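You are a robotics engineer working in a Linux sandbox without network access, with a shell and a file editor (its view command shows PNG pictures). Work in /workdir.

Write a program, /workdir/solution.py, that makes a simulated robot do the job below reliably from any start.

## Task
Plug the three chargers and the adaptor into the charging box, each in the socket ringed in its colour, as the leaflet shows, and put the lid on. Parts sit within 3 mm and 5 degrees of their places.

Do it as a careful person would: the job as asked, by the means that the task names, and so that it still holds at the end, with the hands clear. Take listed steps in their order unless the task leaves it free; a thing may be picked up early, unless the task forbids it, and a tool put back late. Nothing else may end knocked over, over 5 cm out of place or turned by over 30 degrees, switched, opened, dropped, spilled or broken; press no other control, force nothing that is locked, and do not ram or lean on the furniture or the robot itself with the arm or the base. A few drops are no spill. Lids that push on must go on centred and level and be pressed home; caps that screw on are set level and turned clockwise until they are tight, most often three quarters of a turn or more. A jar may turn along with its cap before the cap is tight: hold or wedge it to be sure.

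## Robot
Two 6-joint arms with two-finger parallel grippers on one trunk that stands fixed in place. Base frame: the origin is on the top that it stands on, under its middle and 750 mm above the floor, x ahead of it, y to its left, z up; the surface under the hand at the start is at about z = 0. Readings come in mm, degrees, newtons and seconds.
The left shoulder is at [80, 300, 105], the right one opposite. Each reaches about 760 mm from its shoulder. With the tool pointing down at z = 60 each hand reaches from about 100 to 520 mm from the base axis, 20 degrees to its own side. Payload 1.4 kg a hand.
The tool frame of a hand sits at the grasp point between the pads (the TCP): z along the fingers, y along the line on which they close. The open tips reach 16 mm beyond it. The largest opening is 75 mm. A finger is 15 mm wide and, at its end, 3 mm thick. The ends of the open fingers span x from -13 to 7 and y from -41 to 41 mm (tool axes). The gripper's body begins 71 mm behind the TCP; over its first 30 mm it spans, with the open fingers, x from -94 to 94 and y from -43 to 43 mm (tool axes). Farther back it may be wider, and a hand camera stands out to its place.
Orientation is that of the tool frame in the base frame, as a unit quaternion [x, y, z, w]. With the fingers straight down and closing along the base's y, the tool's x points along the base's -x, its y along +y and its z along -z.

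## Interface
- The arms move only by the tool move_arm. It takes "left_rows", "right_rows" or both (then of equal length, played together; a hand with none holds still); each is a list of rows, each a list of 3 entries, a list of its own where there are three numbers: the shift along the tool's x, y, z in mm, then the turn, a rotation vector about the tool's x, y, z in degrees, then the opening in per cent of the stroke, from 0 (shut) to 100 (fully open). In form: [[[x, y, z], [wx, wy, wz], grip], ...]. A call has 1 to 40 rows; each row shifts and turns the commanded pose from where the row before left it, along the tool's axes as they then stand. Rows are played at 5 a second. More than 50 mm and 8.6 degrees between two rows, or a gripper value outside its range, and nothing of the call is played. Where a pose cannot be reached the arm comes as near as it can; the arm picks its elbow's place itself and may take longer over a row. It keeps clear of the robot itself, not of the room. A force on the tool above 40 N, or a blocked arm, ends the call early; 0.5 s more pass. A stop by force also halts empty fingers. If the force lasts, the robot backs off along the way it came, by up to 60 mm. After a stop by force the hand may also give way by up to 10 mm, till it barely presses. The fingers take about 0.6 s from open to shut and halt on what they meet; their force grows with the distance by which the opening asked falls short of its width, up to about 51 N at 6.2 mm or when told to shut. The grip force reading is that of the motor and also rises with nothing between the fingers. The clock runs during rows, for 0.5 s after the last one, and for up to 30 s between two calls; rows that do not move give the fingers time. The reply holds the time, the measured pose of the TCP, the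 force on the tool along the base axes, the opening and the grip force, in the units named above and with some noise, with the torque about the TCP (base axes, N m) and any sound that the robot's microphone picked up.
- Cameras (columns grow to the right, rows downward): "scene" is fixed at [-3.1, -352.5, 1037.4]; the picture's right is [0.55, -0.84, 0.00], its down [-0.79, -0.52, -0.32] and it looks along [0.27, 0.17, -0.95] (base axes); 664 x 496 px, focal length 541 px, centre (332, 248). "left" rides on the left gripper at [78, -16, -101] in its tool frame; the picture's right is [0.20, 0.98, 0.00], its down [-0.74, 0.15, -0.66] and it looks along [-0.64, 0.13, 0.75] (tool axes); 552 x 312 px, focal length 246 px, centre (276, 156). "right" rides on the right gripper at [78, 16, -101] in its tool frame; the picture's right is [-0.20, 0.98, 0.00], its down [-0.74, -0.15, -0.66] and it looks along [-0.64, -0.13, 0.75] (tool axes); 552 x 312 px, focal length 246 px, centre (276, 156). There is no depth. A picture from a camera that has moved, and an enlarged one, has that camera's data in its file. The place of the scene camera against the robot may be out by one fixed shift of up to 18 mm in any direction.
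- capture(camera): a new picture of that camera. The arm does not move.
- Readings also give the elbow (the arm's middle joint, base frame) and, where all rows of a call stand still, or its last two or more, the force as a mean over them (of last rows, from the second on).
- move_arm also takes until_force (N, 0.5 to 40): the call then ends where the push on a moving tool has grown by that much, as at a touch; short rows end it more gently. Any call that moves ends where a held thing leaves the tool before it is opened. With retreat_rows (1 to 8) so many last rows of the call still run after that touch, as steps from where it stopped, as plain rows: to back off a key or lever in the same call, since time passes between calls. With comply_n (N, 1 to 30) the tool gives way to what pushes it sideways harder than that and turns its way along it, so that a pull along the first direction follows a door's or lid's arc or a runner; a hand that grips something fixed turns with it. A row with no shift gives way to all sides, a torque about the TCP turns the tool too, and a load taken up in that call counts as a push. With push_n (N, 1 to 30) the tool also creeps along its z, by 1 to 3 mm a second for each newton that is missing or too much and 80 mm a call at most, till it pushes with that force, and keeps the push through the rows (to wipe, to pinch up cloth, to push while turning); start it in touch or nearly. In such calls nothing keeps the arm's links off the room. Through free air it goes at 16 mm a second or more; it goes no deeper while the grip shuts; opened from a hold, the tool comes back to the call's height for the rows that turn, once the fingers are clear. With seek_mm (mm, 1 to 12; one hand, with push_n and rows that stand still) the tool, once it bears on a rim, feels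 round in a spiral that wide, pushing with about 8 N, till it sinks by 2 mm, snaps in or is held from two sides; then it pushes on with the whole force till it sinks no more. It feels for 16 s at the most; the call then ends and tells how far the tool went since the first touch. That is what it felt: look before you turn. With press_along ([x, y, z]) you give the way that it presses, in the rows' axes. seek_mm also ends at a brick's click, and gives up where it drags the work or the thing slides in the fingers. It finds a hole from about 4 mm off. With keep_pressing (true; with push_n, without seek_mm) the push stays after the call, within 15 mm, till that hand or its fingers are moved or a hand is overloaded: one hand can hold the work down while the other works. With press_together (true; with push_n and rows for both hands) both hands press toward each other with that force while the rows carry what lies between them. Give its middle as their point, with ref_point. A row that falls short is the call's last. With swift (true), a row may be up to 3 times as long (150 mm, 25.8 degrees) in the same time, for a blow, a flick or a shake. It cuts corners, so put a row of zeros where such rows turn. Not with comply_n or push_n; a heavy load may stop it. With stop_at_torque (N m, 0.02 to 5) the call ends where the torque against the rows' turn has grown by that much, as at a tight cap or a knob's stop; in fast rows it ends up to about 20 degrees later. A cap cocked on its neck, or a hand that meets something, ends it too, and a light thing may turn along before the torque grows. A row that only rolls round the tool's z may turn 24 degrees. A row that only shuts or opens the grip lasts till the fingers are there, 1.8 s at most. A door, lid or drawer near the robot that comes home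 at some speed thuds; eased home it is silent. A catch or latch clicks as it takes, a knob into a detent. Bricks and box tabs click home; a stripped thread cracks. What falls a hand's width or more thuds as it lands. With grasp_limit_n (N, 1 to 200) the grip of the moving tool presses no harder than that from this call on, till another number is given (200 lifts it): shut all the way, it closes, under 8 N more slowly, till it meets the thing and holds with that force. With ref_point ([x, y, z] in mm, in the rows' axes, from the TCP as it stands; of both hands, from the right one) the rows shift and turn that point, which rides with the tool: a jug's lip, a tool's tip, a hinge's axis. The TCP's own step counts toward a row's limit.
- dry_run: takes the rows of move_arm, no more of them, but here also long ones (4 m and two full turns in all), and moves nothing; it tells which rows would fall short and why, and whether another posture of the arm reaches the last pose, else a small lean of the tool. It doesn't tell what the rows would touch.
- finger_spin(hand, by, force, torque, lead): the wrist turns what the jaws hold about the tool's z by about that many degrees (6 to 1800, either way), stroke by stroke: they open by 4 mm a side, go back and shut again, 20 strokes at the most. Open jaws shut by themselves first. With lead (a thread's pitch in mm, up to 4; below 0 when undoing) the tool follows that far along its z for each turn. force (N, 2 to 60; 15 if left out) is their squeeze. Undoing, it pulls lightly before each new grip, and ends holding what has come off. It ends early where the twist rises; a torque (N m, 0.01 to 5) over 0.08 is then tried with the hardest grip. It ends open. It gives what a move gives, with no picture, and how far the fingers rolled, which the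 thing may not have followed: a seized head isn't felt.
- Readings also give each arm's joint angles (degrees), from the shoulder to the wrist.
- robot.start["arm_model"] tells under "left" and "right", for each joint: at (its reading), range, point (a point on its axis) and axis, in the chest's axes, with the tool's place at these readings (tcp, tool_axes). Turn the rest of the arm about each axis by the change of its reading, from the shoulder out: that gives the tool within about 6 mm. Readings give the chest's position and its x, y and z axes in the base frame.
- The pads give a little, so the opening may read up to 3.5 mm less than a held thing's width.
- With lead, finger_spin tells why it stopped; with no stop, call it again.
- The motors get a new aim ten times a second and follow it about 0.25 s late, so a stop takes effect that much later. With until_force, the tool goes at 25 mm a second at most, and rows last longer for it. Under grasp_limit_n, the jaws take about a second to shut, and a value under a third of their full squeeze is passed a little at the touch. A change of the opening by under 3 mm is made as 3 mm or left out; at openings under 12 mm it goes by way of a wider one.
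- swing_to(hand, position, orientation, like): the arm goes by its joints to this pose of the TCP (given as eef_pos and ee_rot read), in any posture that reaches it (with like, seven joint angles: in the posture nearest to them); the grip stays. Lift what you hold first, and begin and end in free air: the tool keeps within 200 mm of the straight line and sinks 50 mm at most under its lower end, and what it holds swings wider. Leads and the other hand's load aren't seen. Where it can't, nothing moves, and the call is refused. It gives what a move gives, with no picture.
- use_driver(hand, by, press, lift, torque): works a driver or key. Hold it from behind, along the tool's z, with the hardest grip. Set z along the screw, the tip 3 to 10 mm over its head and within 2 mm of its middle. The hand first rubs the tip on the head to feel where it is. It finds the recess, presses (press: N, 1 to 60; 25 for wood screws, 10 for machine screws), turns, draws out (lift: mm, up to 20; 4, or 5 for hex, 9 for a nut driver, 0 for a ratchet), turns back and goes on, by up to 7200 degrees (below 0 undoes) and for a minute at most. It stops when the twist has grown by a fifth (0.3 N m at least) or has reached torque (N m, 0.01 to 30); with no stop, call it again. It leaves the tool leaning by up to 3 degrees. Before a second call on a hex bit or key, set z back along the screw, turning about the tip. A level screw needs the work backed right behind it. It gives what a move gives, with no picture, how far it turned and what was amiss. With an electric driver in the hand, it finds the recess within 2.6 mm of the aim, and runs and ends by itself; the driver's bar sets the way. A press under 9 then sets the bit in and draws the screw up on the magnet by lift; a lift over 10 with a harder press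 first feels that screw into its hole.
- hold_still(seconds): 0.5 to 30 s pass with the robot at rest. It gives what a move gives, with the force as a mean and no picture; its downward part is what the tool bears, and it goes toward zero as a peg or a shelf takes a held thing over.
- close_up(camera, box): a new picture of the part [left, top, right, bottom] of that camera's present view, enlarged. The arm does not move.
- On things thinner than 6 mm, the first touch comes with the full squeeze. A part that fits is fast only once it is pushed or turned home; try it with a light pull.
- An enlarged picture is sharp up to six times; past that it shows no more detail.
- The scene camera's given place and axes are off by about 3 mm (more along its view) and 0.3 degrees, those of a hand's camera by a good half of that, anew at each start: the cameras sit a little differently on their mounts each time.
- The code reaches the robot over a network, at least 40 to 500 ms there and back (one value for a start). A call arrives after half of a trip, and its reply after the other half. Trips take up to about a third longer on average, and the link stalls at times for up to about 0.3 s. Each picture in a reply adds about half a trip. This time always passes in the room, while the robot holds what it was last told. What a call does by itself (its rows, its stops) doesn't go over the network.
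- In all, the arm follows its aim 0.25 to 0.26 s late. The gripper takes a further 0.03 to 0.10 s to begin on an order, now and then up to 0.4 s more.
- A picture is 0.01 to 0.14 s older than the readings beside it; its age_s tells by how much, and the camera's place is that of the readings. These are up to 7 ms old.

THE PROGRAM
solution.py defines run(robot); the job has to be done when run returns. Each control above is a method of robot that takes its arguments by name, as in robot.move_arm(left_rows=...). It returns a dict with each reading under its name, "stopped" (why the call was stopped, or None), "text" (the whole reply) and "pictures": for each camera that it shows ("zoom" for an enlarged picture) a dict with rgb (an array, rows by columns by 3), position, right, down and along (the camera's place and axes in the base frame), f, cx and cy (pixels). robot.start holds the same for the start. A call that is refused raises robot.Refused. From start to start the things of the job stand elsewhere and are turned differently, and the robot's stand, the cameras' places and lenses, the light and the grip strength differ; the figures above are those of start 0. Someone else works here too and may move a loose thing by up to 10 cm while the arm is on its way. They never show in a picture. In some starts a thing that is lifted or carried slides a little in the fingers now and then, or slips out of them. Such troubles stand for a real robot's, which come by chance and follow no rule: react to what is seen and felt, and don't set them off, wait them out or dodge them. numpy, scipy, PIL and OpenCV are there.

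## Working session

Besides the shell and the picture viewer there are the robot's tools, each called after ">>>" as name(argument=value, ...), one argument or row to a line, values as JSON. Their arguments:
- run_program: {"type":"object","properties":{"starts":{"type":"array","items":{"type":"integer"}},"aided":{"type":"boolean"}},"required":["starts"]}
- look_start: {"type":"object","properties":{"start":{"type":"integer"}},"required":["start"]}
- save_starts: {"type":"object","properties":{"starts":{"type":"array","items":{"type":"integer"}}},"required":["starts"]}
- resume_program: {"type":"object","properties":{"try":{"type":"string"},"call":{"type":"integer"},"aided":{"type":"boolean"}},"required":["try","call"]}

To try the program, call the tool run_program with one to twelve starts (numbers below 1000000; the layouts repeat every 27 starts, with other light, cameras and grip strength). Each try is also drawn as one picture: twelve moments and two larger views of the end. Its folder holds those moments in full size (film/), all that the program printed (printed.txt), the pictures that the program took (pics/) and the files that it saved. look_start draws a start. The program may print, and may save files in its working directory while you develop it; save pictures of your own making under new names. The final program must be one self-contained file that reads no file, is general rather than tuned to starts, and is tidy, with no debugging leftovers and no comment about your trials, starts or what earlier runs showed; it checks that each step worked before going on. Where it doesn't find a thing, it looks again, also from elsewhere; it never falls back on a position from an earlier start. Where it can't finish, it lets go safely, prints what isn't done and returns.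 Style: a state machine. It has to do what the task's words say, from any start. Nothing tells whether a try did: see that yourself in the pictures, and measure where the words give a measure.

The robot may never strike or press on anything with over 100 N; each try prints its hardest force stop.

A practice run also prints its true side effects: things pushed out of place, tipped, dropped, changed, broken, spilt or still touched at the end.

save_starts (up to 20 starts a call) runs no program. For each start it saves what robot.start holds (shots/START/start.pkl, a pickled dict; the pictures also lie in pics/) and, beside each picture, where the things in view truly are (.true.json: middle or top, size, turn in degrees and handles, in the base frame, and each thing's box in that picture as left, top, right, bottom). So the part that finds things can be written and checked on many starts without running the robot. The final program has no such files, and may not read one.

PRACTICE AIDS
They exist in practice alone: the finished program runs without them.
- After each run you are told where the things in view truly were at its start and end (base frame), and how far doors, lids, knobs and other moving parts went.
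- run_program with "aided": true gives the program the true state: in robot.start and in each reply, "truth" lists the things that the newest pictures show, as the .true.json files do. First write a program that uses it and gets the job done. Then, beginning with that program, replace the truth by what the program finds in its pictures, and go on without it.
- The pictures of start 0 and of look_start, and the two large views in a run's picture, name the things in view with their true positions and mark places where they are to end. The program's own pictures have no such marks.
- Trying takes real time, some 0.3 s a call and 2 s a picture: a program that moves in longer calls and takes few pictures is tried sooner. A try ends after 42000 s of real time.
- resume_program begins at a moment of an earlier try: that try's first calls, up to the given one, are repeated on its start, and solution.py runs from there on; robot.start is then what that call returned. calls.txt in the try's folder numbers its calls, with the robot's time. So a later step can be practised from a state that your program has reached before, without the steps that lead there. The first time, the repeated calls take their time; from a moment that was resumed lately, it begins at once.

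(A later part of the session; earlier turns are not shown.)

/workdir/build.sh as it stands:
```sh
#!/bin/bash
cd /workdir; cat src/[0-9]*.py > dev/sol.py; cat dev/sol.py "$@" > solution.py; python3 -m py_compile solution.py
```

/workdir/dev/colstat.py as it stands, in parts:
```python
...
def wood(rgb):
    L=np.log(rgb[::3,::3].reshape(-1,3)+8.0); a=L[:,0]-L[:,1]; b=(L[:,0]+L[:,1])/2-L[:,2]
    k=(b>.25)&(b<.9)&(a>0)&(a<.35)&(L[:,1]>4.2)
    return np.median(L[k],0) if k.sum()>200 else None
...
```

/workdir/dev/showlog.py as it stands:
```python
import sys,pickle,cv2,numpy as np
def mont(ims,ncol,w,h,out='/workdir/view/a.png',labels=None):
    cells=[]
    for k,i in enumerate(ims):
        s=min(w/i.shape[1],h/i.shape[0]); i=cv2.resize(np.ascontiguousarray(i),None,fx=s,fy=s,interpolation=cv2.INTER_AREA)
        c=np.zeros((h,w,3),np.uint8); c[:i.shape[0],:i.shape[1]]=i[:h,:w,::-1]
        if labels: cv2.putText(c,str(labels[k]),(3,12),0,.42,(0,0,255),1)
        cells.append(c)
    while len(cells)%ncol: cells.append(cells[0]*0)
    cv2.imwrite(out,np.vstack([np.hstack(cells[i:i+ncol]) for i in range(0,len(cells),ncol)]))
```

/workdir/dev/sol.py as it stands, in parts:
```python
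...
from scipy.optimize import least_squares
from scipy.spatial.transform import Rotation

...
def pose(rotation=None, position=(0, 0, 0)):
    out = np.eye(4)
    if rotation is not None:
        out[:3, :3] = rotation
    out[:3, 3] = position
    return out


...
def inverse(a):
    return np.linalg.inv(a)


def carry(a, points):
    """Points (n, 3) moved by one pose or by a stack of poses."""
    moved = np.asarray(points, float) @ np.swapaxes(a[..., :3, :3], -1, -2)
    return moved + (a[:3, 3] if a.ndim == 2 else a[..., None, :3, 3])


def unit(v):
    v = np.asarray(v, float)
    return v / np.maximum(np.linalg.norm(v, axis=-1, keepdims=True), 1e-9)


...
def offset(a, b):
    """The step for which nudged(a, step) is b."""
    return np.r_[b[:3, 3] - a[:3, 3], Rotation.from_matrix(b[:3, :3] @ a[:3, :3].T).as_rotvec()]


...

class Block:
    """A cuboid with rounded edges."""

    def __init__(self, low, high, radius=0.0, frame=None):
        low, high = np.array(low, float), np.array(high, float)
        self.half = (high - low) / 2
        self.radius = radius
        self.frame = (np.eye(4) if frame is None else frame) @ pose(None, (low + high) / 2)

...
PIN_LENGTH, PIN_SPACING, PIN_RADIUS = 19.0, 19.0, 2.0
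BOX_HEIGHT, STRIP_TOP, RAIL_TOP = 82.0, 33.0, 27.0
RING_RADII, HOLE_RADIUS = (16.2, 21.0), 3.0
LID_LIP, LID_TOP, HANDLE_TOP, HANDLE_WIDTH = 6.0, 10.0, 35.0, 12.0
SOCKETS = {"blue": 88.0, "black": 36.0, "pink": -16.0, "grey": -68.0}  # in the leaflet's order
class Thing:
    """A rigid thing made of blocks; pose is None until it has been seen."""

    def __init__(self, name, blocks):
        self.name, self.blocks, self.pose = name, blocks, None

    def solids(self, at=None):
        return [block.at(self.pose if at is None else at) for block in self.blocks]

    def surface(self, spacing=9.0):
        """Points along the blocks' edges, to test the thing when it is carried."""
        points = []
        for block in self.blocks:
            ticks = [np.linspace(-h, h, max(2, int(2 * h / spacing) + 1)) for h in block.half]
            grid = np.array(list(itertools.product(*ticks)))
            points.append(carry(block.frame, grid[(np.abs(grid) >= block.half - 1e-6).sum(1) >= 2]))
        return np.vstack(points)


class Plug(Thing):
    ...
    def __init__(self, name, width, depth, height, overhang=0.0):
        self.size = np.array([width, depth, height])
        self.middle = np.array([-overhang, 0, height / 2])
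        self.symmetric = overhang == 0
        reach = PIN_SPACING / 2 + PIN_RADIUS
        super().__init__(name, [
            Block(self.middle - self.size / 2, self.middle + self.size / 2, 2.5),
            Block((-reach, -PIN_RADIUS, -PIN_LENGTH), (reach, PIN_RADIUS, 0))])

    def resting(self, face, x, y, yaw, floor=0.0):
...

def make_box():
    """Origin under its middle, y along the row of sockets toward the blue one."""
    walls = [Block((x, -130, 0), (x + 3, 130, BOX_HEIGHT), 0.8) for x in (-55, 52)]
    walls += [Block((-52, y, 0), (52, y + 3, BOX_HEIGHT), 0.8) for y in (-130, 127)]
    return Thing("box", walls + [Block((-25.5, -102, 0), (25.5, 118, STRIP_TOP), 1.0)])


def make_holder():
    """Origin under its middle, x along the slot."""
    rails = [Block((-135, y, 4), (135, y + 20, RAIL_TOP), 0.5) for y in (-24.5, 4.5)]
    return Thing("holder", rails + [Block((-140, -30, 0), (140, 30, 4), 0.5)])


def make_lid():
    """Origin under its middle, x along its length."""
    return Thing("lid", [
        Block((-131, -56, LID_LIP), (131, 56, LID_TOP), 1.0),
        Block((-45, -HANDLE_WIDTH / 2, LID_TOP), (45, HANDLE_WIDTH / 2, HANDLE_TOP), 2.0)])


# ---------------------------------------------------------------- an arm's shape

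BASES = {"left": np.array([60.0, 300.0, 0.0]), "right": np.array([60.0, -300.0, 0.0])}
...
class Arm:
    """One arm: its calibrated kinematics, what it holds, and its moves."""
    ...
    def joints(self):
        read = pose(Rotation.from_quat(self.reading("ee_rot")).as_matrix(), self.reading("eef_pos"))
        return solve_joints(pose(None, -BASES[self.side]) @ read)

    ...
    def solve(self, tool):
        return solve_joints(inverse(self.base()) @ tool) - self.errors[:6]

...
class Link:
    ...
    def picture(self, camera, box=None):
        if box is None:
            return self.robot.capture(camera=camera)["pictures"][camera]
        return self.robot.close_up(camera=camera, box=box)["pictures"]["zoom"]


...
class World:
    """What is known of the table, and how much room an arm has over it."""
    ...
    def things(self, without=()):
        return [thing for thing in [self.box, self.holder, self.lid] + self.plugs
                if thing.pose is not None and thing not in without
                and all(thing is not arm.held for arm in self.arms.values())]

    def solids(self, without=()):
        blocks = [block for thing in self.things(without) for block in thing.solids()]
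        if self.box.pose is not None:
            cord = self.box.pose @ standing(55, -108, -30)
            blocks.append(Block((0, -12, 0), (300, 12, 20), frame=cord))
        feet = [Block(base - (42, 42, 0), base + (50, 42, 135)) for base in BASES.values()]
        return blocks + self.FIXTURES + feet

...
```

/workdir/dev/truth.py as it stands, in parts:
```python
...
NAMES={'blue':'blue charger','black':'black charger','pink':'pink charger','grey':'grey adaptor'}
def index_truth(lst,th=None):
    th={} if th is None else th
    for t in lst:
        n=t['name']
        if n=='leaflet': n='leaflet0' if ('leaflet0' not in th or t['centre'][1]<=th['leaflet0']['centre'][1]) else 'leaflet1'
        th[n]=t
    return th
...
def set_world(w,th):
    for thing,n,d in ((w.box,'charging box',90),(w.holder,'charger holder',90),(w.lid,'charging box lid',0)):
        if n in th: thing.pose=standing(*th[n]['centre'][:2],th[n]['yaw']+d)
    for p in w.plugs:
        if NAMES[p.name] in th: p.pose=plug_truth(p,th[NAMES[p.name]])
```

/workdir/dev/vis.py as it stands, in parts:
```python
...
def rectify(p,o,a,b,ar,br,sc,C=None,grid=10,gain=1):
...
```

```bash
cd /workdir; python3 - <<'E'
import re
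p='src/10_geometry.py'; s=open(p).read()
s=s[:s.index('class Block:')]+'''def covered(planes, eye, points, skin):
    """Which points a convex body (rows of normal and offset, shrunk by skin) hides from the eye."""
    rate = (points - eye) @ planes[:, :3].T
    at = -(planes[:, :3] @ eye + planes[:, 3] + skin) / np.where(np.abs(rate) < 1e-9, 1e-9, rate)
    enter, leave = np.where(rate < 0, at, -np.inf).max(1), np.where(rate >= 0, at, np.inf).min(1)
    return (enter < leave) & (enter < 1) & (leave > 0)


class Block:
    """A cuboid with rounded edges; paint names its colour."""

    def __init__(self, low, high, radius=0.0, paint=None, frame=None):
        low, high = np.array(low, float), np.array(high, float)
        self.half = (high - low) / 2
        self.radius, self.paint = radius, paint
        self.frame = (np.eye(4) if frame is None else frame) @ pose(None, (low + high) / 2)

    def at(self, frame):
        return Block(-self.half, self.half, self.radius, self.paint, frame @ self.frame)

    def corners(self):
        return carry(self.frame, self.half * list(itertools.product((-1, 1), repeat=3)))

    def distance(self, points):
        over = np.abs((points - self.frame[:3, 3]) @ self.frame[:3, :3]) - self.half + self.radius
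        return np.linalg.norm(np.maximum(over, 0), axis=-1) + np.minimum(over.max(-1), 0) - self.radius

    def hides(self, eye, points, skin):
        normals = np.vstack([self.frame[:3, :3].T, -self.frame[:3, :3].T])
        planes = np.c_[normals, -normals @ self.frame[:3, 3] - np.tile(self.half, 2)]
        return covered(planes, eye, points, skin)

    def edges(self, eye, spacing):
        """Rows of point, direction, outward normal and weight along the edges that face the eye."""
        eye, core = carry(inverse(self.frame), eye), self.half - self.radius
        rows = [np.empty((0, 10))]
        for axis, a, b in itertools.product(range(3), (-1, 1), (-1, 1)):
            pair, signs = [(axis + 1) % 3, (axis + 2) % 3], np.array([a, b])
            ray = signs * core[pair] - eye[pair]
            facing = signs * ray < 0
            length = core[axis] - 0.7
            if length < 1 or not facing.any() or (facing.all() and not core[pair].any()):
                continue
            outward = unit(signs if facing.all() else (-ray[1], ray[0]))
            outward = outward * np.sign(outward @ signs)
            edge = np.zeros((int(2 * length / spacing) + 2, 10))
            edge[:, axis], edge[:, 3 + axis] = np.linspace(-length, length, len(edge)), 1
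            edge[:, pair], edge[:, 6 + np.array(pair)] = signs * core[pair] + self.radius * outward, outward
            edge[:, 9] = 0.4 if facing.all() else 1.0
            rows.append(edge)
        rows, axes = np.vstack(rows), self.frame[:3, :3].T
        return np.c_[carry(self.frame, rows[:, :3]), rows[:, 3:6] @ axes, rows[:, 6:9] @ axes, rows[:, 9]]

    def patches(self, eye, spacing):
        """Points spread over the faces that look toward the eye."""
        eye, inner = carry(inverse(self.frame), eye), np.maximum(self.half - 3, 0)
        points = [np.empty((0, 3))]
        for axis in np.flatnonzero(np.abs(eye) - self.half > 0.25 * np.linalg.norm(eye)):
            ticks = [np.linspace(-h, h, int(2 * h / spacing) + 2) for h in inner]
            ticks[axis] = [math.copysign(self.half[axis], eye[axis])]
            points.append(list(itertools.product(*ticks)))
        return carry(self.frame, np.vstack(points))
'''
open(p,'w').write(s)
p='src/20_things.py'; s=open(p).read()
s=s.replace('''    """A rigid thing made of blocks; pose is None until it has been seen."""

    def __init__(self, name, blocks):
        self.name, self.blocks, self.pose = name, blocks, None
''','''    """A rigid thing made of blocks; pose is None until it has been seen.

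    Its marks are flat rings: (middle, inner radius, outer radius, paint).
    """

    def __init__(self, name, blocks, spacing, marks=()):
        self.name, self.blocks, self.spacing, self.marks = name, blocks, spacing, marks
        self.pose = None
''')
s=s.replace('''        reach = PIN_SPACING / 2 + PIN_RADIUS
        super().__init__(name, [
            Block(self.middle - self.size / 2, self.middle + self.size / 2, 2.5),
            Block((-reach, -PIN_RADIUS, -PIN_LENGTH), (reach, PIN_RADIUS, 0))])
''','''        pins = [Block((x - PIN_RADIUS, -PIN_RADIUS, -PIN_LENGTH), (x + PIN_RADIUS, PIN_RADIUS, 0), PIN_RADIUS)
                for x in (-PIN_SPACING / 2, PIN_SPACING / 2)]
        body = Block(self.middle - self.size / 2, self.middle + self.size / 2, 2.5, name)
        super().__init__(name, [body] + pins, 2.0)
''')
s=s[:s.index('def make_box')]+'''def make_box():
    """Origin under its middle, y along the row of sockets toward the blue one."""
    walls = [Block((x, -130, 0), (x + 3, 130, BOX_HEIGHT), 0.5) for x in (-55, 52)]
    walls += [Block((-52, y, 0), (52, y + 3, BOX_HEIGHT), 0.5) for y in (-130, 127)]
    marks = [((0, y, STRIP_TOP), *RING_RADII, name) for name, y in SOCKETS.items()]
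    marks += [((0, y + s * PIN_SPACING / 2, STRIP_TOP), 0, HOLE_RADIUS, None)
              for y in SOCKETS.values() for s in (-1, 1)]
    return Thing("box", walls + [Block((-25.5, -102, 0), (25.5, 118, STRIP_TOP), 1.0)], 9.0, marks)


def make_holder():
    """Origin under its middle, x along the slot."""
    rails = [Block((-135, y, 4), (135, y + 20, RAIL_TOP), 0.5, "brown") for y in (-24.5, 4.5)]
    return Thing("holder", rails + [Block((-140, -30, 0), (140, 30, 4), 0.5)], 5.0)


def make_lid():
    """Origin under its middle, x along its length."""
    return Thing("lid", [
        Block((-131, -56, LID_LIP), (131, 56, LID_TOP), 0.5, "pale"),
        Block((-45, -HANDLE_WIDTH / 2, LID_TOP), (45, HANDLE_WIDTH / 2, HANDLE_TOP), 2.0, "brown")], 6.0)
'''
open(p,'w').write(s)
E
cat > src/50_vision.py <<'E'
# ---------------------------------------------------------------- pictures

# Colours against the table's wood, in logarithms: the range of brightness,
# then the middle and the width of red-green and of yellow-blue.
PAINTS = {
    "wood": ((-0.9, 0.7), (0.0, 0.06), (0.02, 0.11)),
    "blue": ((-1.1, 0.4), (-0.45, 0.15), (-0.95, 0.28)),
    "black": ((-3.0, -0.9), (-0.11, 0.08), (-0.36, 0.15)),
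    "pink": ((-0.5, 0.7), (0.23, 0.10), (-0.28, 0.13)),
    "grey": ((-0.9, -0.1), (-0.14, 0.05), (-0.42, 0.11)),
    "brown": ((-1.3, 0.0), (0.21, 0.09), (0.15, 0.22)),
    "pale": ((-0.2, 0.7), (-0.06, 0.05), (-0.19, 0.08)),
}
BINS = 8  # directions of edges


def tones(rgb):
    red, green, blue = np.moveaxis(np.log(rgb + np.float32(8)), -1, 0)
    return np.stack([(red + green + blue) / 3, red - green, (red + green) / 2 - blue], -1)


def wood_tone(rgb):
    """The table's colour in a camera's picture."""
    light, red, yellow = (all_tones := tones(rgb[::3, ::3].reshape(-1, 3))).T
    wooden = (yellow > 0.25) & (yellow < 0.9) & (red > 0) & (red < 0.3) & (light > 4.2)
    return np.median(all_tones[wooden], 0) if wooden.mean() > 0.03 else np.array([4.95, 0.12, 0.38])


def contrast(change):
    """The size of a change of colour, in which hue counts for more than shade."""
    red, green, blue = np.moveaxis(change, -1, 0)
    return np.sqrt(((red + green + blue) / 3) ** 2 + 4 * (red - green) ** 2 + ((red + green) - 2 * blue) ** 2 / 2)


class View:
    """A picture and its camera's pose; pieces are convex parts of the robot that may be in it."""

    def __init__(self, picture, camera, wood, pieces=()):
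        self.rgb = cv2.GaussianBlur(picture["rgb"].astype(np.float32), (0, 0), 0.7)
        self.f, self.centre = picture["f"], np.array([picture["cx"], picture["cy"]]) - 0.5
        self.size = np.array(self.rgb.shape[1::-1])
        self.pose, self.wood, self.pieces = camera, wood, pieces
        self.clear = np.ones(self.rgb.shape[:2], np.float32)
        for piece in pieces:
            if (self.depth(piece) > 5).all():
                hull = cv2.convexHull(self.project(piece).clip(-3e4, 3e4).round().astype(np.int32))
                cv2.fillConvexPoly(self.clear, hull, 0.0)
        self.maps = {}

    def depth(self, points):
        return (points - self.pose[:3, 3]) @ self.pose[:3, 2]

    def project(self, points):
        local = (points - self.pose[:3, 3]) @ self.pose[:3, :3]
        return self.centre + self.f * local[..., :2] / np.maximum(local[..., 2:], 1.0)

    def inside(self, pixels, border=2):
        return ((pixels >= border) & (pixels <= self.size - 1 - border)).all(-1)

    def sample(self, image, pixels):
        """The image's values at a two-dimensional array of pixels; 0 outside."""
        return cv2.remap(image, pixels.astype(np.float32), None, cv2.INTER_LINEAR)

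    def likeness(self, paint):
        """How like a paint each pixel is, from 0 to 1."""
        if paint not in self.maps:
            light, red, yellow = np.moveaxis(tones(self.rgb) - self.wood.astype(np.float32), -1, 0)
            (darkest, lightest), reds, yellows = PAINTS[paint]
            misfit = (((light - light.clip(darkest, lightest)) / 0.15) ** 2
                      + ((red - reds[0]) / reds[1]) ** 2 + ((yellow - yellows[0]) / yellows[1]) ** 2)
            self.maps[paint] = 1 / (1 + (misfit / 4) ** 2)
        return self.maps[paint]

    def edge_map(self, spread):
        """For each direction, how strong an edge lies within about `spread` pixels, from 0 to 1."""
        if spread == 0 and 0 not in self.maps:
            light = cv2.GaussianBlur(self.rgb.mean(2), (0, 0), 3) + 40
            dx, dy = (cv2.Sobel(self.rgb, -1, *order, scale=1 / 4) for order in ((1, 0), (0, 1)))
            across = np.array([cv2.GaussianBlur(contrast(dx * math.cos(a) + dy * math.sin(a)) / light, (0, 0), 0.7)
                               for a in np.arange(BINS) * math.pi / BINS])
            strength = np.maximum(across - np.roll(across, BINS // 2, 0), 0) ** 2
            self.maps[0] = strength / (strength + max(0.05, 2 * np.median(across)) ** 2)
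        elif spread not in self.maps:
            disc = cv2.getStructuringElement(cv2.MORPH_ELLIPSE, (spread // 2 * 2 + 1,) * 2)
            self.maps[spread] = np.array([cv2.GaussianBlur(cv2.dilate(layer, disc), (0, 0), spread / 1.5)
                                          for layer in self.edge_map(0)])
        return self.maps[spread]


class Doubt:
    """How a pose may be off: by shifts (mm) along and turns (degrees) about a frame's axes."""

    def __init__(self, frame, shifts, turns):
        self.parts = [(frame, np.r_[np.broadcast_to(shifts, 3), np.radians(np.broadcast_to(turns, 3))])]

    def also(self, frame, shifts, turns):
        self.parts += Doubt(frame, shifts, turns).parts
        return self

    def count(self):
        return 6 * len(self.parts)

    def poses(self, start, scores):
        """The poses that lie off the start by these rows of standard scores."""
        for k, (frame, sizes) in enumerate(self.parts):
            steps = scores[:, 6 * k:6 * k + 6] * sizes
            moves = np.tile(np.eye(4), (len(steps), 1, 1))
            moves[:, :3, :3], moves[:, :3, 3] = Rotation.from_rotvec(steps[:, 3:]).as_matrix(), steps[:, :3]
            start = frame @ moves @ inverse(frame) @ start
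        return start


class Sketch:
    """The edges and painted patches of a thing that a view should show, in the thing's frame."""

    def __init__(self, view, thing, where, others, held=False):
        self.view, self.held = view, held
        eye = carry(inverse(where), view.pose[:3, 3])
        edges = [np.c_[rows, np.zeros(len(rows))]
                 for rows in (block.edges(eye, thing.spacing) for block in thing.blocks)]
        patches = [(block.paint, block.patches(eye, 3 * thing.spacing)) for block in thing.blocks if block.paint]
        for middle, inner, outer, paint in thing.marks:
            angles = np.linspace(0, 2 * math.pi, 36 if inner else 12, endpoint=False)
            rays = np.c_[np.cos(angles), np.sin(angles), np.zeros(len(angles))]
            edges += [np.c_[middle + radius * rays, np.cross(rays, (0, 0, 1)), rays, np.ones((len(rays), 2)) * (1.5, sign)]
                      for radius, sign in ((inner, -1), (outer, 1)) if radius]
            patches += [(paint, middle + (inner + outer) / 2 * rays[::3])] * bool(paint)
        edges = np.vstack(edges)
        self.whole = edges[:, 9].sum()

        def shown(points):
            placed = carry(where, points)
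            hidden = np.zeros(len(points), bool)
            for block in thing.blocks:
                hidden |= block.hides(eye, points, 0.1 + 0.42 * block.radius)
            for block in others:
                hidden |= block.hides(view.pose[:3, 3], placed, 0.1)
            for piece in view.pieces if held else ():
                hidden |= covered(ConvexHull(piece).equations, view.pose[:3, 3], placed, 1.0)
            return ~hidden

        edges = edges[shown(edges[:, :3])]
        self.points, self.directions, self.outward = edges[:, :3], edges[:, 3:6], edges[:, 6:9]
        self.weights, self.signs = edges[:, 9], edges[:, 10]  # a sign tells the lighter side
        self.patches = [(paint, points[shown(points)]) for paint, points in patches if len(points)]
        self.place(where)

    def place(self, where):
        """Find the edges' pixels and outward normals in the picture."""
        self.pixels = self.view.project(carry(where, self.points))
        along, out = (self.view.project(carry(where, self.points + step / 10)) - self.pixels
                      for step in (self.directions, self.outward))
        self.normals = unit(along[:, ::-1] * (-1, 1))
        self.normals *= np.where((self.normals * out).sum(1, keepdims=True) < 0, -1, 1)
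        self.scales = self.view.f / np.maximum(self.view.depth(carry(where, self.points)), 1.0)  # pixels a mm

    def look_up(self, points, poses):
        """Rows and columns of the points under each pose, and which of them can be seen."""
        pixels = self.view.project(carry(poses, points))
        columns, rows = np.moveaxis(pixels.round().clip(0, self.view.size - 1).astype(int), -1, 0)
        return rows, columns, self.view.inside(pixels) * (1.0 if self.held else self.view.clear[rows, columns])

    def evidence(self, poses, spread, every=1):
        """For each pose: the share of the edges in sight, their strength, and the paints' likeness."""
        pick = slice(None, None, every)
        bins = np.round(np.arctan2(*self.normals[pick].T[::-1]) * BINS / math.pi).astype(int) % BINS
        rows, columns, seen = self.look_up(self.points[pick], poses)
        seen = seen * self.weights[pick]
        strength = (self.view.edge_map(spread)[bins, rows, columns] * seen).sum(1) / (seen.sum(1) + 1e-6)
        likes = {}
        for paint, points in self.patches:
            rows, columns, clear = self.look_up(points[pick], poses)
            likes[paint] = likes.get(paint, 0) + np.array([(self.view.likeness(paint)[rows, columns] * clear).sum(1),
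                                                           clear.sum(1)])
        sums = sum((np.array([like / (count + 1), count / (count + 1)]) for like, count in likes.values()),
                   np.zeros((2, len(poses))))
        return every * seen.sum(1) / self.whole, strength, sums[0] / (sums[1] + 1e-6)

    def merit(self, poses, spread, every=1):
        share, strength, likeness = self.evidence(poses, spread, every)
        return np.sqrt(share) * (strength - 0.3 + 0.5 * (likeness - 0.5))

    def slopes(self, doubt, start, scores):
        """How the edges' pixels move with the doubt's scores: (edges, 2, scores)."""
        poses = doubt.poses(start, np.vstack([scores, scores + 1e-3 * np.eye(len(scores))]))
        pixels = self.view.project(carry(poses, self.points))
        return np.moveaxis(pixels[1:] - pixels[0], 0, -1) / 1e-3

    def search(self, reach):
        """How far along its normal each edge truly lies, in pixels, and how clear it is."""
        view = self.view
        steps = np.arange(-reach - 1, reach + 1.01, 0.25)
        lines = self.pixels[:, None] + steps[:, None] * self.normals[:, None]
        beside = (self.normals[:, ::-1] * (-1, 1) * np.where(self.signs == 0, 1.3, 0.5)[:, None])[:, None]
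        colours = sum(view.sample(view.rgb, lines + k * beside) for k in (-1, 0, 1)) / 3
        lightest = colours.min(2)
        change = np.where(self.signs[:, None] == 0, contrast(colours[:, 6:] - colours[:, :-6]),
                          self.signs[:, None] * (lightest[:, 6:] - lightest[:, :-6]))
        change = change / (colours.mean((1, 2))[:, None] + 40)
        before, middle, after, steps = change[:, :-2], change[:, 1:-1], change[:, 2:], steps[4:-4]
        peaks = np.maximum(middle, 0) * (middle >= before) * (middle > after)
        best = (np.sqrt(peaks) * np.exp(-0.5 * (steps / reach) ** 2)).argmax(1)
        before, middle, after, peaks = (a[np.arange(len(best)), best] for a in (before, middle, after, peaks))
        found = steps[best] + 0.125 * ((before - after) / (before + after - 2 * middle - 1e-9)).clip(-1, 1)
        usable = view.inside(lines[:, [0, -1]]).all(1)
        if not self.held:
            usable &= view.sample(view.clear, lines[:, ::4]).min(1) > 0.5
        return found, usable * peaks ** 2 / (peaks ** 2 + 0.06 ** 2)


class Fit:
    """A thing's pose that best explains a view, starting from a guess with its doubt."""

    def __init__(self, view, thing, start, doubt, others=(), held=False):
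        self.view, self.thing, self.start, self.doubt = view, thing, start, doubt
        self.others, self.held = others, held
        self.scores, self.pose = np.zeros(doubt.count()), start
        self.sketch = self.sketched()
        self.merit, self.share, self.strength, self.likeness = -1.0, 0.0, 0.0, 0.0

    def sketched(self):
        return Sketch(self.view, self.thing, self.pose, self.others, self.held)

    def adopt(self, scores):
        self.scores, self.pose = scores, self.doubt.poses(self.start, scores[None])[0]

    def scatter(self, tries):
        """Search the whole doubt at random, then ever nearer to the best tries."""
        sketch, count = self.sketch, self.doubt.count()
        shown = self.view.inside(sketch.pixels, -20)
        if shown.sum() < 8:
            return self
        slopes = sketch.slopes(self.doubt, self.start, self.scores)[shown].reshape(-1, count)
        stiffness = slopes.T @ slopes / len(slopes)
        spread = 2 ** round(np.clip(math.log2(math.sqrt(np.trace(stiffness)) / 3 + 1e-3), 1, 3))
        chance = np.random.default_rng(0)
        scores = np.vstack([self.scores, 1.2 * chance.standard_normal((tries, count))])
        for size in (spread, spread, max(2, spread // 2), 2):
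            merits = sketch.merit(self.doubt.poses(self.start, scores), size, 1 + len(sketch.points) // 150)
            merits = merits - 0.004 * (scores ** 2).sum(1)
            leaders = scores[np.argsort(-merits)[:2 + tries // 300]]
            narrow = np.linalg.cholesky(np.linalg.inv(4 * np.eye(count) + 6 * stiffness / size ** 2))
            jitter = chance.standard_normal((len(leaders), 60, count)) @ narrow.T
            scores = np.vstack([leaders, (leaders[:, None] + jitter).reshape(-1, count)])
        self.adopt(leaders[0])
        self.merit = merits.max()
        return self

    def polish(self):
        """Draw the model's edges onto the picture's by robust least squares."""
        for round_, reach in enumerate((4, 3, 3, 2, 2, 1.5, 1.5)):
            if round_ in (0, 3):
                self.sketch = self.sketched()
            sketch = self.sketch
            if len(sketch.points) < 8:
                return self
            sketch.place(self.pose)
            found, clear = sketch.search(reach)
            slopes = np.einsum("ni,nik->nk", sketch.normals, sketch.slopes(self.doubt, self.start, self.scores))
            noise = np.hypot(0.6, 0.4 * sketch.scales)
            step = np.zeros(len(self.scores))
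            for _ in range(4):
                misses = found - slopes @ step
                weights = sketch.weights * clear / (1 + (misses / (0.5 * reach)) ** 2) ** 2 / noise ** 2
                step = np.linalg.solve(slopes.T @ (slopes * weights[:, None]) + np.eye(len(step)),
                                       slopes.T @ (weights * found) - self.scores)
            self.adopt(self.scores + step)
        sketch.place(self.pose)
        self.share, self.strength, self.likeness = (a[0] for a in sketch.evidence(self.pose[None], 0))
        self.merit = sketch.merit(self.pose[None], 0)[0] - 0.002 * self.scores @ self.scores
        return self
E
sed -i 's/^from scipy.spatial.transform import Rotation/from scipy.spatial import ConvexHull\nfrom scipy.spatial.transform import Rotation/' src/10_geometry.py
sed -i 's/Block((0, -12, 0), (300, 12, 20), frame=cord)/Block((0, -12, 0), (300, 12, 20), frame=cord)/' src/60_planning.py
cat > dev/vt.py <<'E'
import sys,json,pickle,time; sys.path.insert(0,'/workdir/dev')
import sol; from sol import *
from truth import *
from showlog import mont
np.set_printoptions(precision=2,suppress=True,linewidth=170)
if not hasattr(sol,'TableMap'): sol.TableMap=lambda:None
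class FL:
    def __init__(s,st): s.readings=dict(st)
def campose(p): return pose(Rotation.from_matrix(np.c_[p['right'],p['down'],p['along']]).as_matrix(),p['position'])
def draw(f,im=None,crop=True,scale=2,col=(0,255,0)):
    v=f.view; im=cv2.resize(v.rgb.clip(0,255).astype(np.uint8),None,fx=scale,fy=scale,interpolation=cv2.INTER_CUBIC) if im is None else im
    P=(f.sketch.pixels+.5)*scale-.5
    for p,w in zip(P,f.sketch.weights): cv2.circle(im,tuple((p*16).clip(-1e6,1e6).astype(int).tolist()),14,col if w>.5 else (255,255,0),-1,cv2.LINE_AA,4)
    if crop and len(P):
        a=np.maximum(P.min(0)-25,0).astype(int); b=np.maximum((P.max(0)+25).astype(int),a+10); c=im[a[1]:b[1],a[0]:b[0]]
        if c.size: im=c
    return im
E
./build.sh; cat > dev/t1.py <<'E'
from vt import *
ims=[];lab=[]
for s in (0,1,2):
    L=pickle.load(open(f'/workdir/runs/009_start{s}/log.pkl','rb')); wood=wood_tone(L[0]['pic']['rgb']); th={}
    for e in L: index_truth(e['truth'] or [],th)
    w=World({}); set_world(w,th); done=set()
    for e in L:
        m={**{v:k for k,v in NAMES.items()},'charging box':'box','charger holder':'holder','charging box lid':'lid'}
        if e['tag'] not in m or e['tag'] in done: continue
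        t=[t for t in [w.box,w.holder,w.lid]+w.plugs if t.name==m[e['tag']]][0]
        v=View(e['pic'],campose(e['pic']),wood); t0=time.time()
        mid=pose(None,t.pose[:3,3])
        f=Fit(v,t,t.pose,Doubt(mid,(9,9,8),(.5,.5,3)),[b for o in w.things([t]) for b in o.solids()]).scatter(2000).polish()
        o=offset(t.pose,f.pose); print(s,t.name,o[:3],np.degrees(o[3:]),np.array([f.merit,f.share,f.strength,f.likeness]),round(time.time()-t0,1))
        if f.merit>.15: done.add(e['tag']); ims.append(draw(f)); lab.append(f'{s} {t.name}')
mont(ims,6,260,260,labels=lab)
E
cd dev; python3 t1.py
```

```text
0 blue [  2.22 -28.9    3.2 ] [ 0.06 -0.01 -1.58] [-0.31  0.77  0.16  0.14] 0.2
0 black [  2.14  -8.61 -11.05] [-0.14 -0.09 -0.66] [0.55 0.96 0.86 0.5 ] 0.2
0 pink [-0.81 -8.52 -7.3 ] [-0.09 -0.12 -0.32] [0.53 1.   0.69 0.78] 0.1
0 grey [-1.09 -9.64 -3.04] [ 0.06  0.16 -0.09] [0.35 0.98 0.45 0.91] 0.2
0 lid [  0.76  -5.89 -10.28] [-1.17 -0.84 -0.05] [0.82 1.   0.91 0.95] 0.1
0 holder [ -4.23 -13.65   3.76] [ 0.04 -0.08 -1.89] [-0.18  0.87  0.27  0.19] 0.1
0 box [-0.4  -8.54 -3.11] [ 0.21 -0.85 -0.04] [0.76 0.96 0.86 0.97] 0.2
0 blue [  0.49 -10.4   -6.37] [-0.43 -0.14  0.31] [0.77 0.75 0.98 0.93] 0.1
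1 blue [16.39  2.35 -3.47] [-0.07  0.09  0.28] [0.58 0.62 0.87 0.84] 0.2
1 black [12.04  5.05 -3.05] [-0.09  0.19  0.43] [0.28 1.   0.83 0.02] 0.1
1 pink [12.74  4.71 -1.77] [ 0.08 -0.08  0.2 ] [0.76 1.   0.84 0.96] 0.1
1 grey [13.03  5.97  0.89] [ 0.21 -0.08  0.07] [0.57 0.98 0.64 0.98] 0.2
1 lid [13.02  6.94  0.75] [-0.72 -0.59  0.35] [0.8  1.   0.91 0.92] 0.1
1 holder [ 7.8   1.05 -5.27] [1.07 0.18 0.46] [0.62 0.79 0.82 0.88] 0.2
1 box [11.93  5.4   8.2 ] [-0.26 -0.69  0.03] [0.71 0.95 0.87 0.84] 0.2
2 black [ 0.77 -7.47  1.62] [ 0.   -0.    0.03] [-0.03  0.89  0.33  0.39] 0.1
2 pink [  1.14 -11.85  -0.62] [ 0.17  0.16 -0.39] [0.64 0.8  0.86 0.82] 0.2
2 grey [ 2.2  -8.79 -1.48] [0.11 0.34 0.8 ] [0.51 0.7  0.7  0.92] 0.1
2 lid [  7.13 -13.37  -8.7 ] [ 0.37 -0.21  0.02] [0.78 1.   0.86 0.96] 0.1
2 box [  8.45 -18.08  -8.86] [-1.    0.98 -0.71] [0.63 0.73 0.83 0.99] 0.2
2 holder [-6.43  2.48  9.67] [ 1.27 -1.47  1.97] [0.17 0.62 0.53 0.55] 0.2
2 blue [-1.79 -4.6   3.24] [-0.08  0.07  0.01] [-0.12  0.97  0.25  0.35] 0.1
2 black [-0.4  -5.52  3.51] [-0.03  0.02 -0.35] [-0.03  0.9   0.32  0.39] 0.1
```

View /workdir/view/a.png

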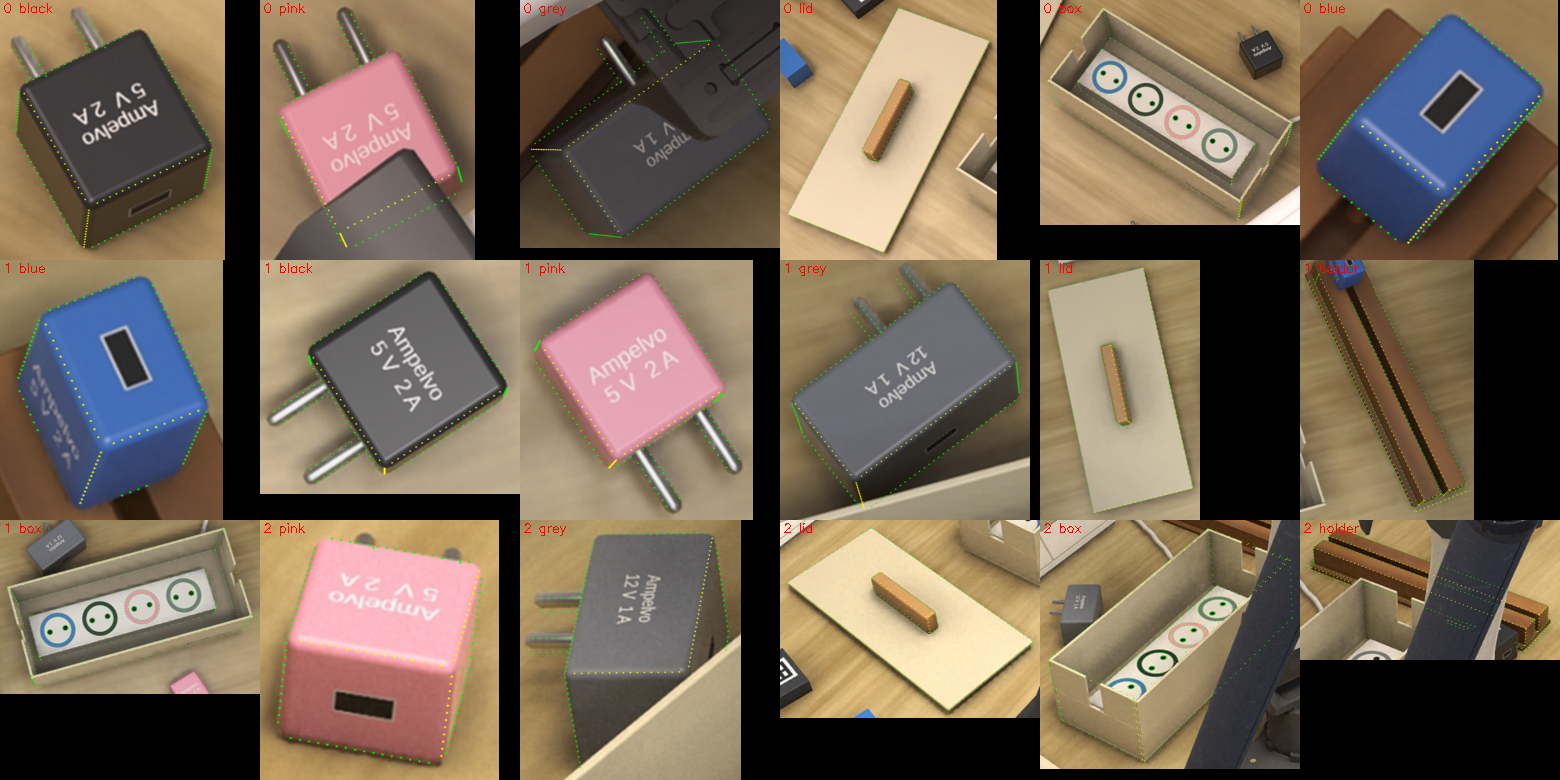

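```bash
cd /workdir/dev; python3 - <<'E'
from vt import *
for s in (0,1,2):
    L=pickle.load(open(f'/workdir/runs/009_start{s}/log.pkl','rb'))
    for e in L:
        if e['tag'].startswith('full'):
            print(s,[np.degrees(Arm(FL(e['readings']),a).joints()).round(1).tolist() for a in BASES])
    f=L[0]['pic']; z=L[3]['pic']; print(z['rgb'].shape,z['f'],z['cx'],z['cy'])
    for e in L[3:7]:
        z=e['pic']; k=z['f']/f['f']; x0=f['cx']-z['cx']/k; y0=f['cy']-z['cy']/k; h,w=z['rgb'].shape[:2]
        print('   ',e['tag'],z['rgb'].shape,round(x0,2),round(y0,2),z['rgb'].mean((0,1)).round(1),f['rgb'][round(y0):round(y0+h/k),round(x0):round(x0+w/k)].mean((0,1)).round(1))
print(L[0]['readings'].keys())
E
```

```text
0 [[45.1, -9.9, 8.1, 85.8, -0.1, 0.2], [-19.8, -10.0, 8.3, 85.6, -0.3, 0.3]]
0 [[-29.4, -10.0, 8.0, 86.2, -0.5, 0.7], [40.3, -10.3, 8.1, 86.1, 0.3, 0.1]]
(496, 664, 3) 3484.1 -653.6 296.3
    blue charger (496, 664, 3) 433.47 202.0 [127.  113.3  97.1] [122.2 108.9  93.2]
    black charger (496, 664, 3) 310.63 163.0 [182.4 153.3 112.3] [164.3 137.7  99.7]
    pink charger (496, 664, 3) 234.0 278.79 [169.2 144.1 116.3] [194.2 166.6 136. ]
    grey adaptor (496, 664, 3) 384.45 286.0 [123.4 108.8  95.5] [149.8 135.2 118.6]
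1 [[44.5, -9.7, 8.0, 85.7, 0.0, 0.2], [-20.6, -9.4, 7.5, 86.4, 0.1, -0.8]]
1 [[-29.3, -9.8, 7.8, 86.1, -0.1, -0.5], [40.3, -10.0, 8.0, 85.6, 0.1, 0.6]]
(496, 664, 3) 3468.4 -317.2 1094.1
    blue charger (496, 664, 3) 375.49 98.0 [149.  128.9  95.2] [126.5 108.5  79.5]
    black charger (496, 664, 3) 287.98 270.0 [186.8 166.6 139. ] [173.8 154.7 128.8]
    pink charger (496, 664, 3) 331.97 254.0 [170.9 151.  123.8] [171.8 151.9 124.7]
    grey adaptor (496, 664, 3) 253.32 166.99 [141.5 126.8  98.4] [145.1 130.  101. ]
2 [[45.0, -9.9, 8.2, 85.6, -0.0, 0.1], [-19.9, -10.2, 8.1, 85.6, -0.1, 0.5]]
2 [[-30.3, -9.7, 7.7, 86.2, -0.2, -0.9], [40.4, -10.7, 8.6, 85.9, 0.3, -0.1]]
(496, 664, 3) 4446.9 256.9 398.1
    black charger (496, 664, 3) 292.64 187.0 [131.2 113.6  88.3] [127.1 109.9  85.3]
    pink charger (496, 664, 3) 379.46 195.0 [209.2 173.9 116.2] [222.2 185.7 124.9]
    grey adaptor (496, 664, 3) 150.0 201.78 [168.9 150.  115.4] [179.1 159.6 123.4]
    charging box lid (496, 664, 3) 17.95 232.02 [172.5 152.  114.8] [180.3 159.8 121.4]
dict_keys(['stopped', 'clock', 'left_eef_pos', 'left_ee_rot', 'left_wrist_force', 'left_ft_torque', 'left_width', 'left_finger_force', 'left_joint angles', 'left_elbow', 'right_eef_pos', 'right_ee_rot', 'right_wrist_force', 'right_ft_torque', 'right_width', 'right_finger_force', 'right_joint angles', 'right_elbow', 'chest position', 'chest axes', 'arm_model', 'left_mean force', 'right_mean force', "left joints allow a turn about the tool's z of", "right joints allow a turn about the tool's z of"])
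```

```bash
cd /workdir/dev; python3 - <<'E'
import pickle,cv2,numpy as np
from vis import rectify
out=[]
L=pickle.load(open('/workdir/runs/009_start1/log.pkl','rb')); p=L[0]['pic']
out.append(rectify(p,[12,5,0],[0,-1,0],[-1,0,0],(-80,420),(-130,80),2,grid=20))
L=pickle.load(open('/workdir/runs/009_start2/log.pkl','rb')); p=L[0]['pic']
d=np.array(p['along']); d[2]=0; d/=np.linalg.norm(d); r=np.cross(d,[0,0,1])
a=rectify(p,[1,-10,0],r,[0,0,-1],(-80,170),(-170,40),2,grid=20)
b=rectify(p,[61,-310,0],r,[0,0,-1],(-120,130),(-170,40),2,grid=20)
out.append(np.hstack([a,b])); cv2.imwrite('/workdir/view/a.png',np.vstack(out))
E
```

```text
(no output)
```

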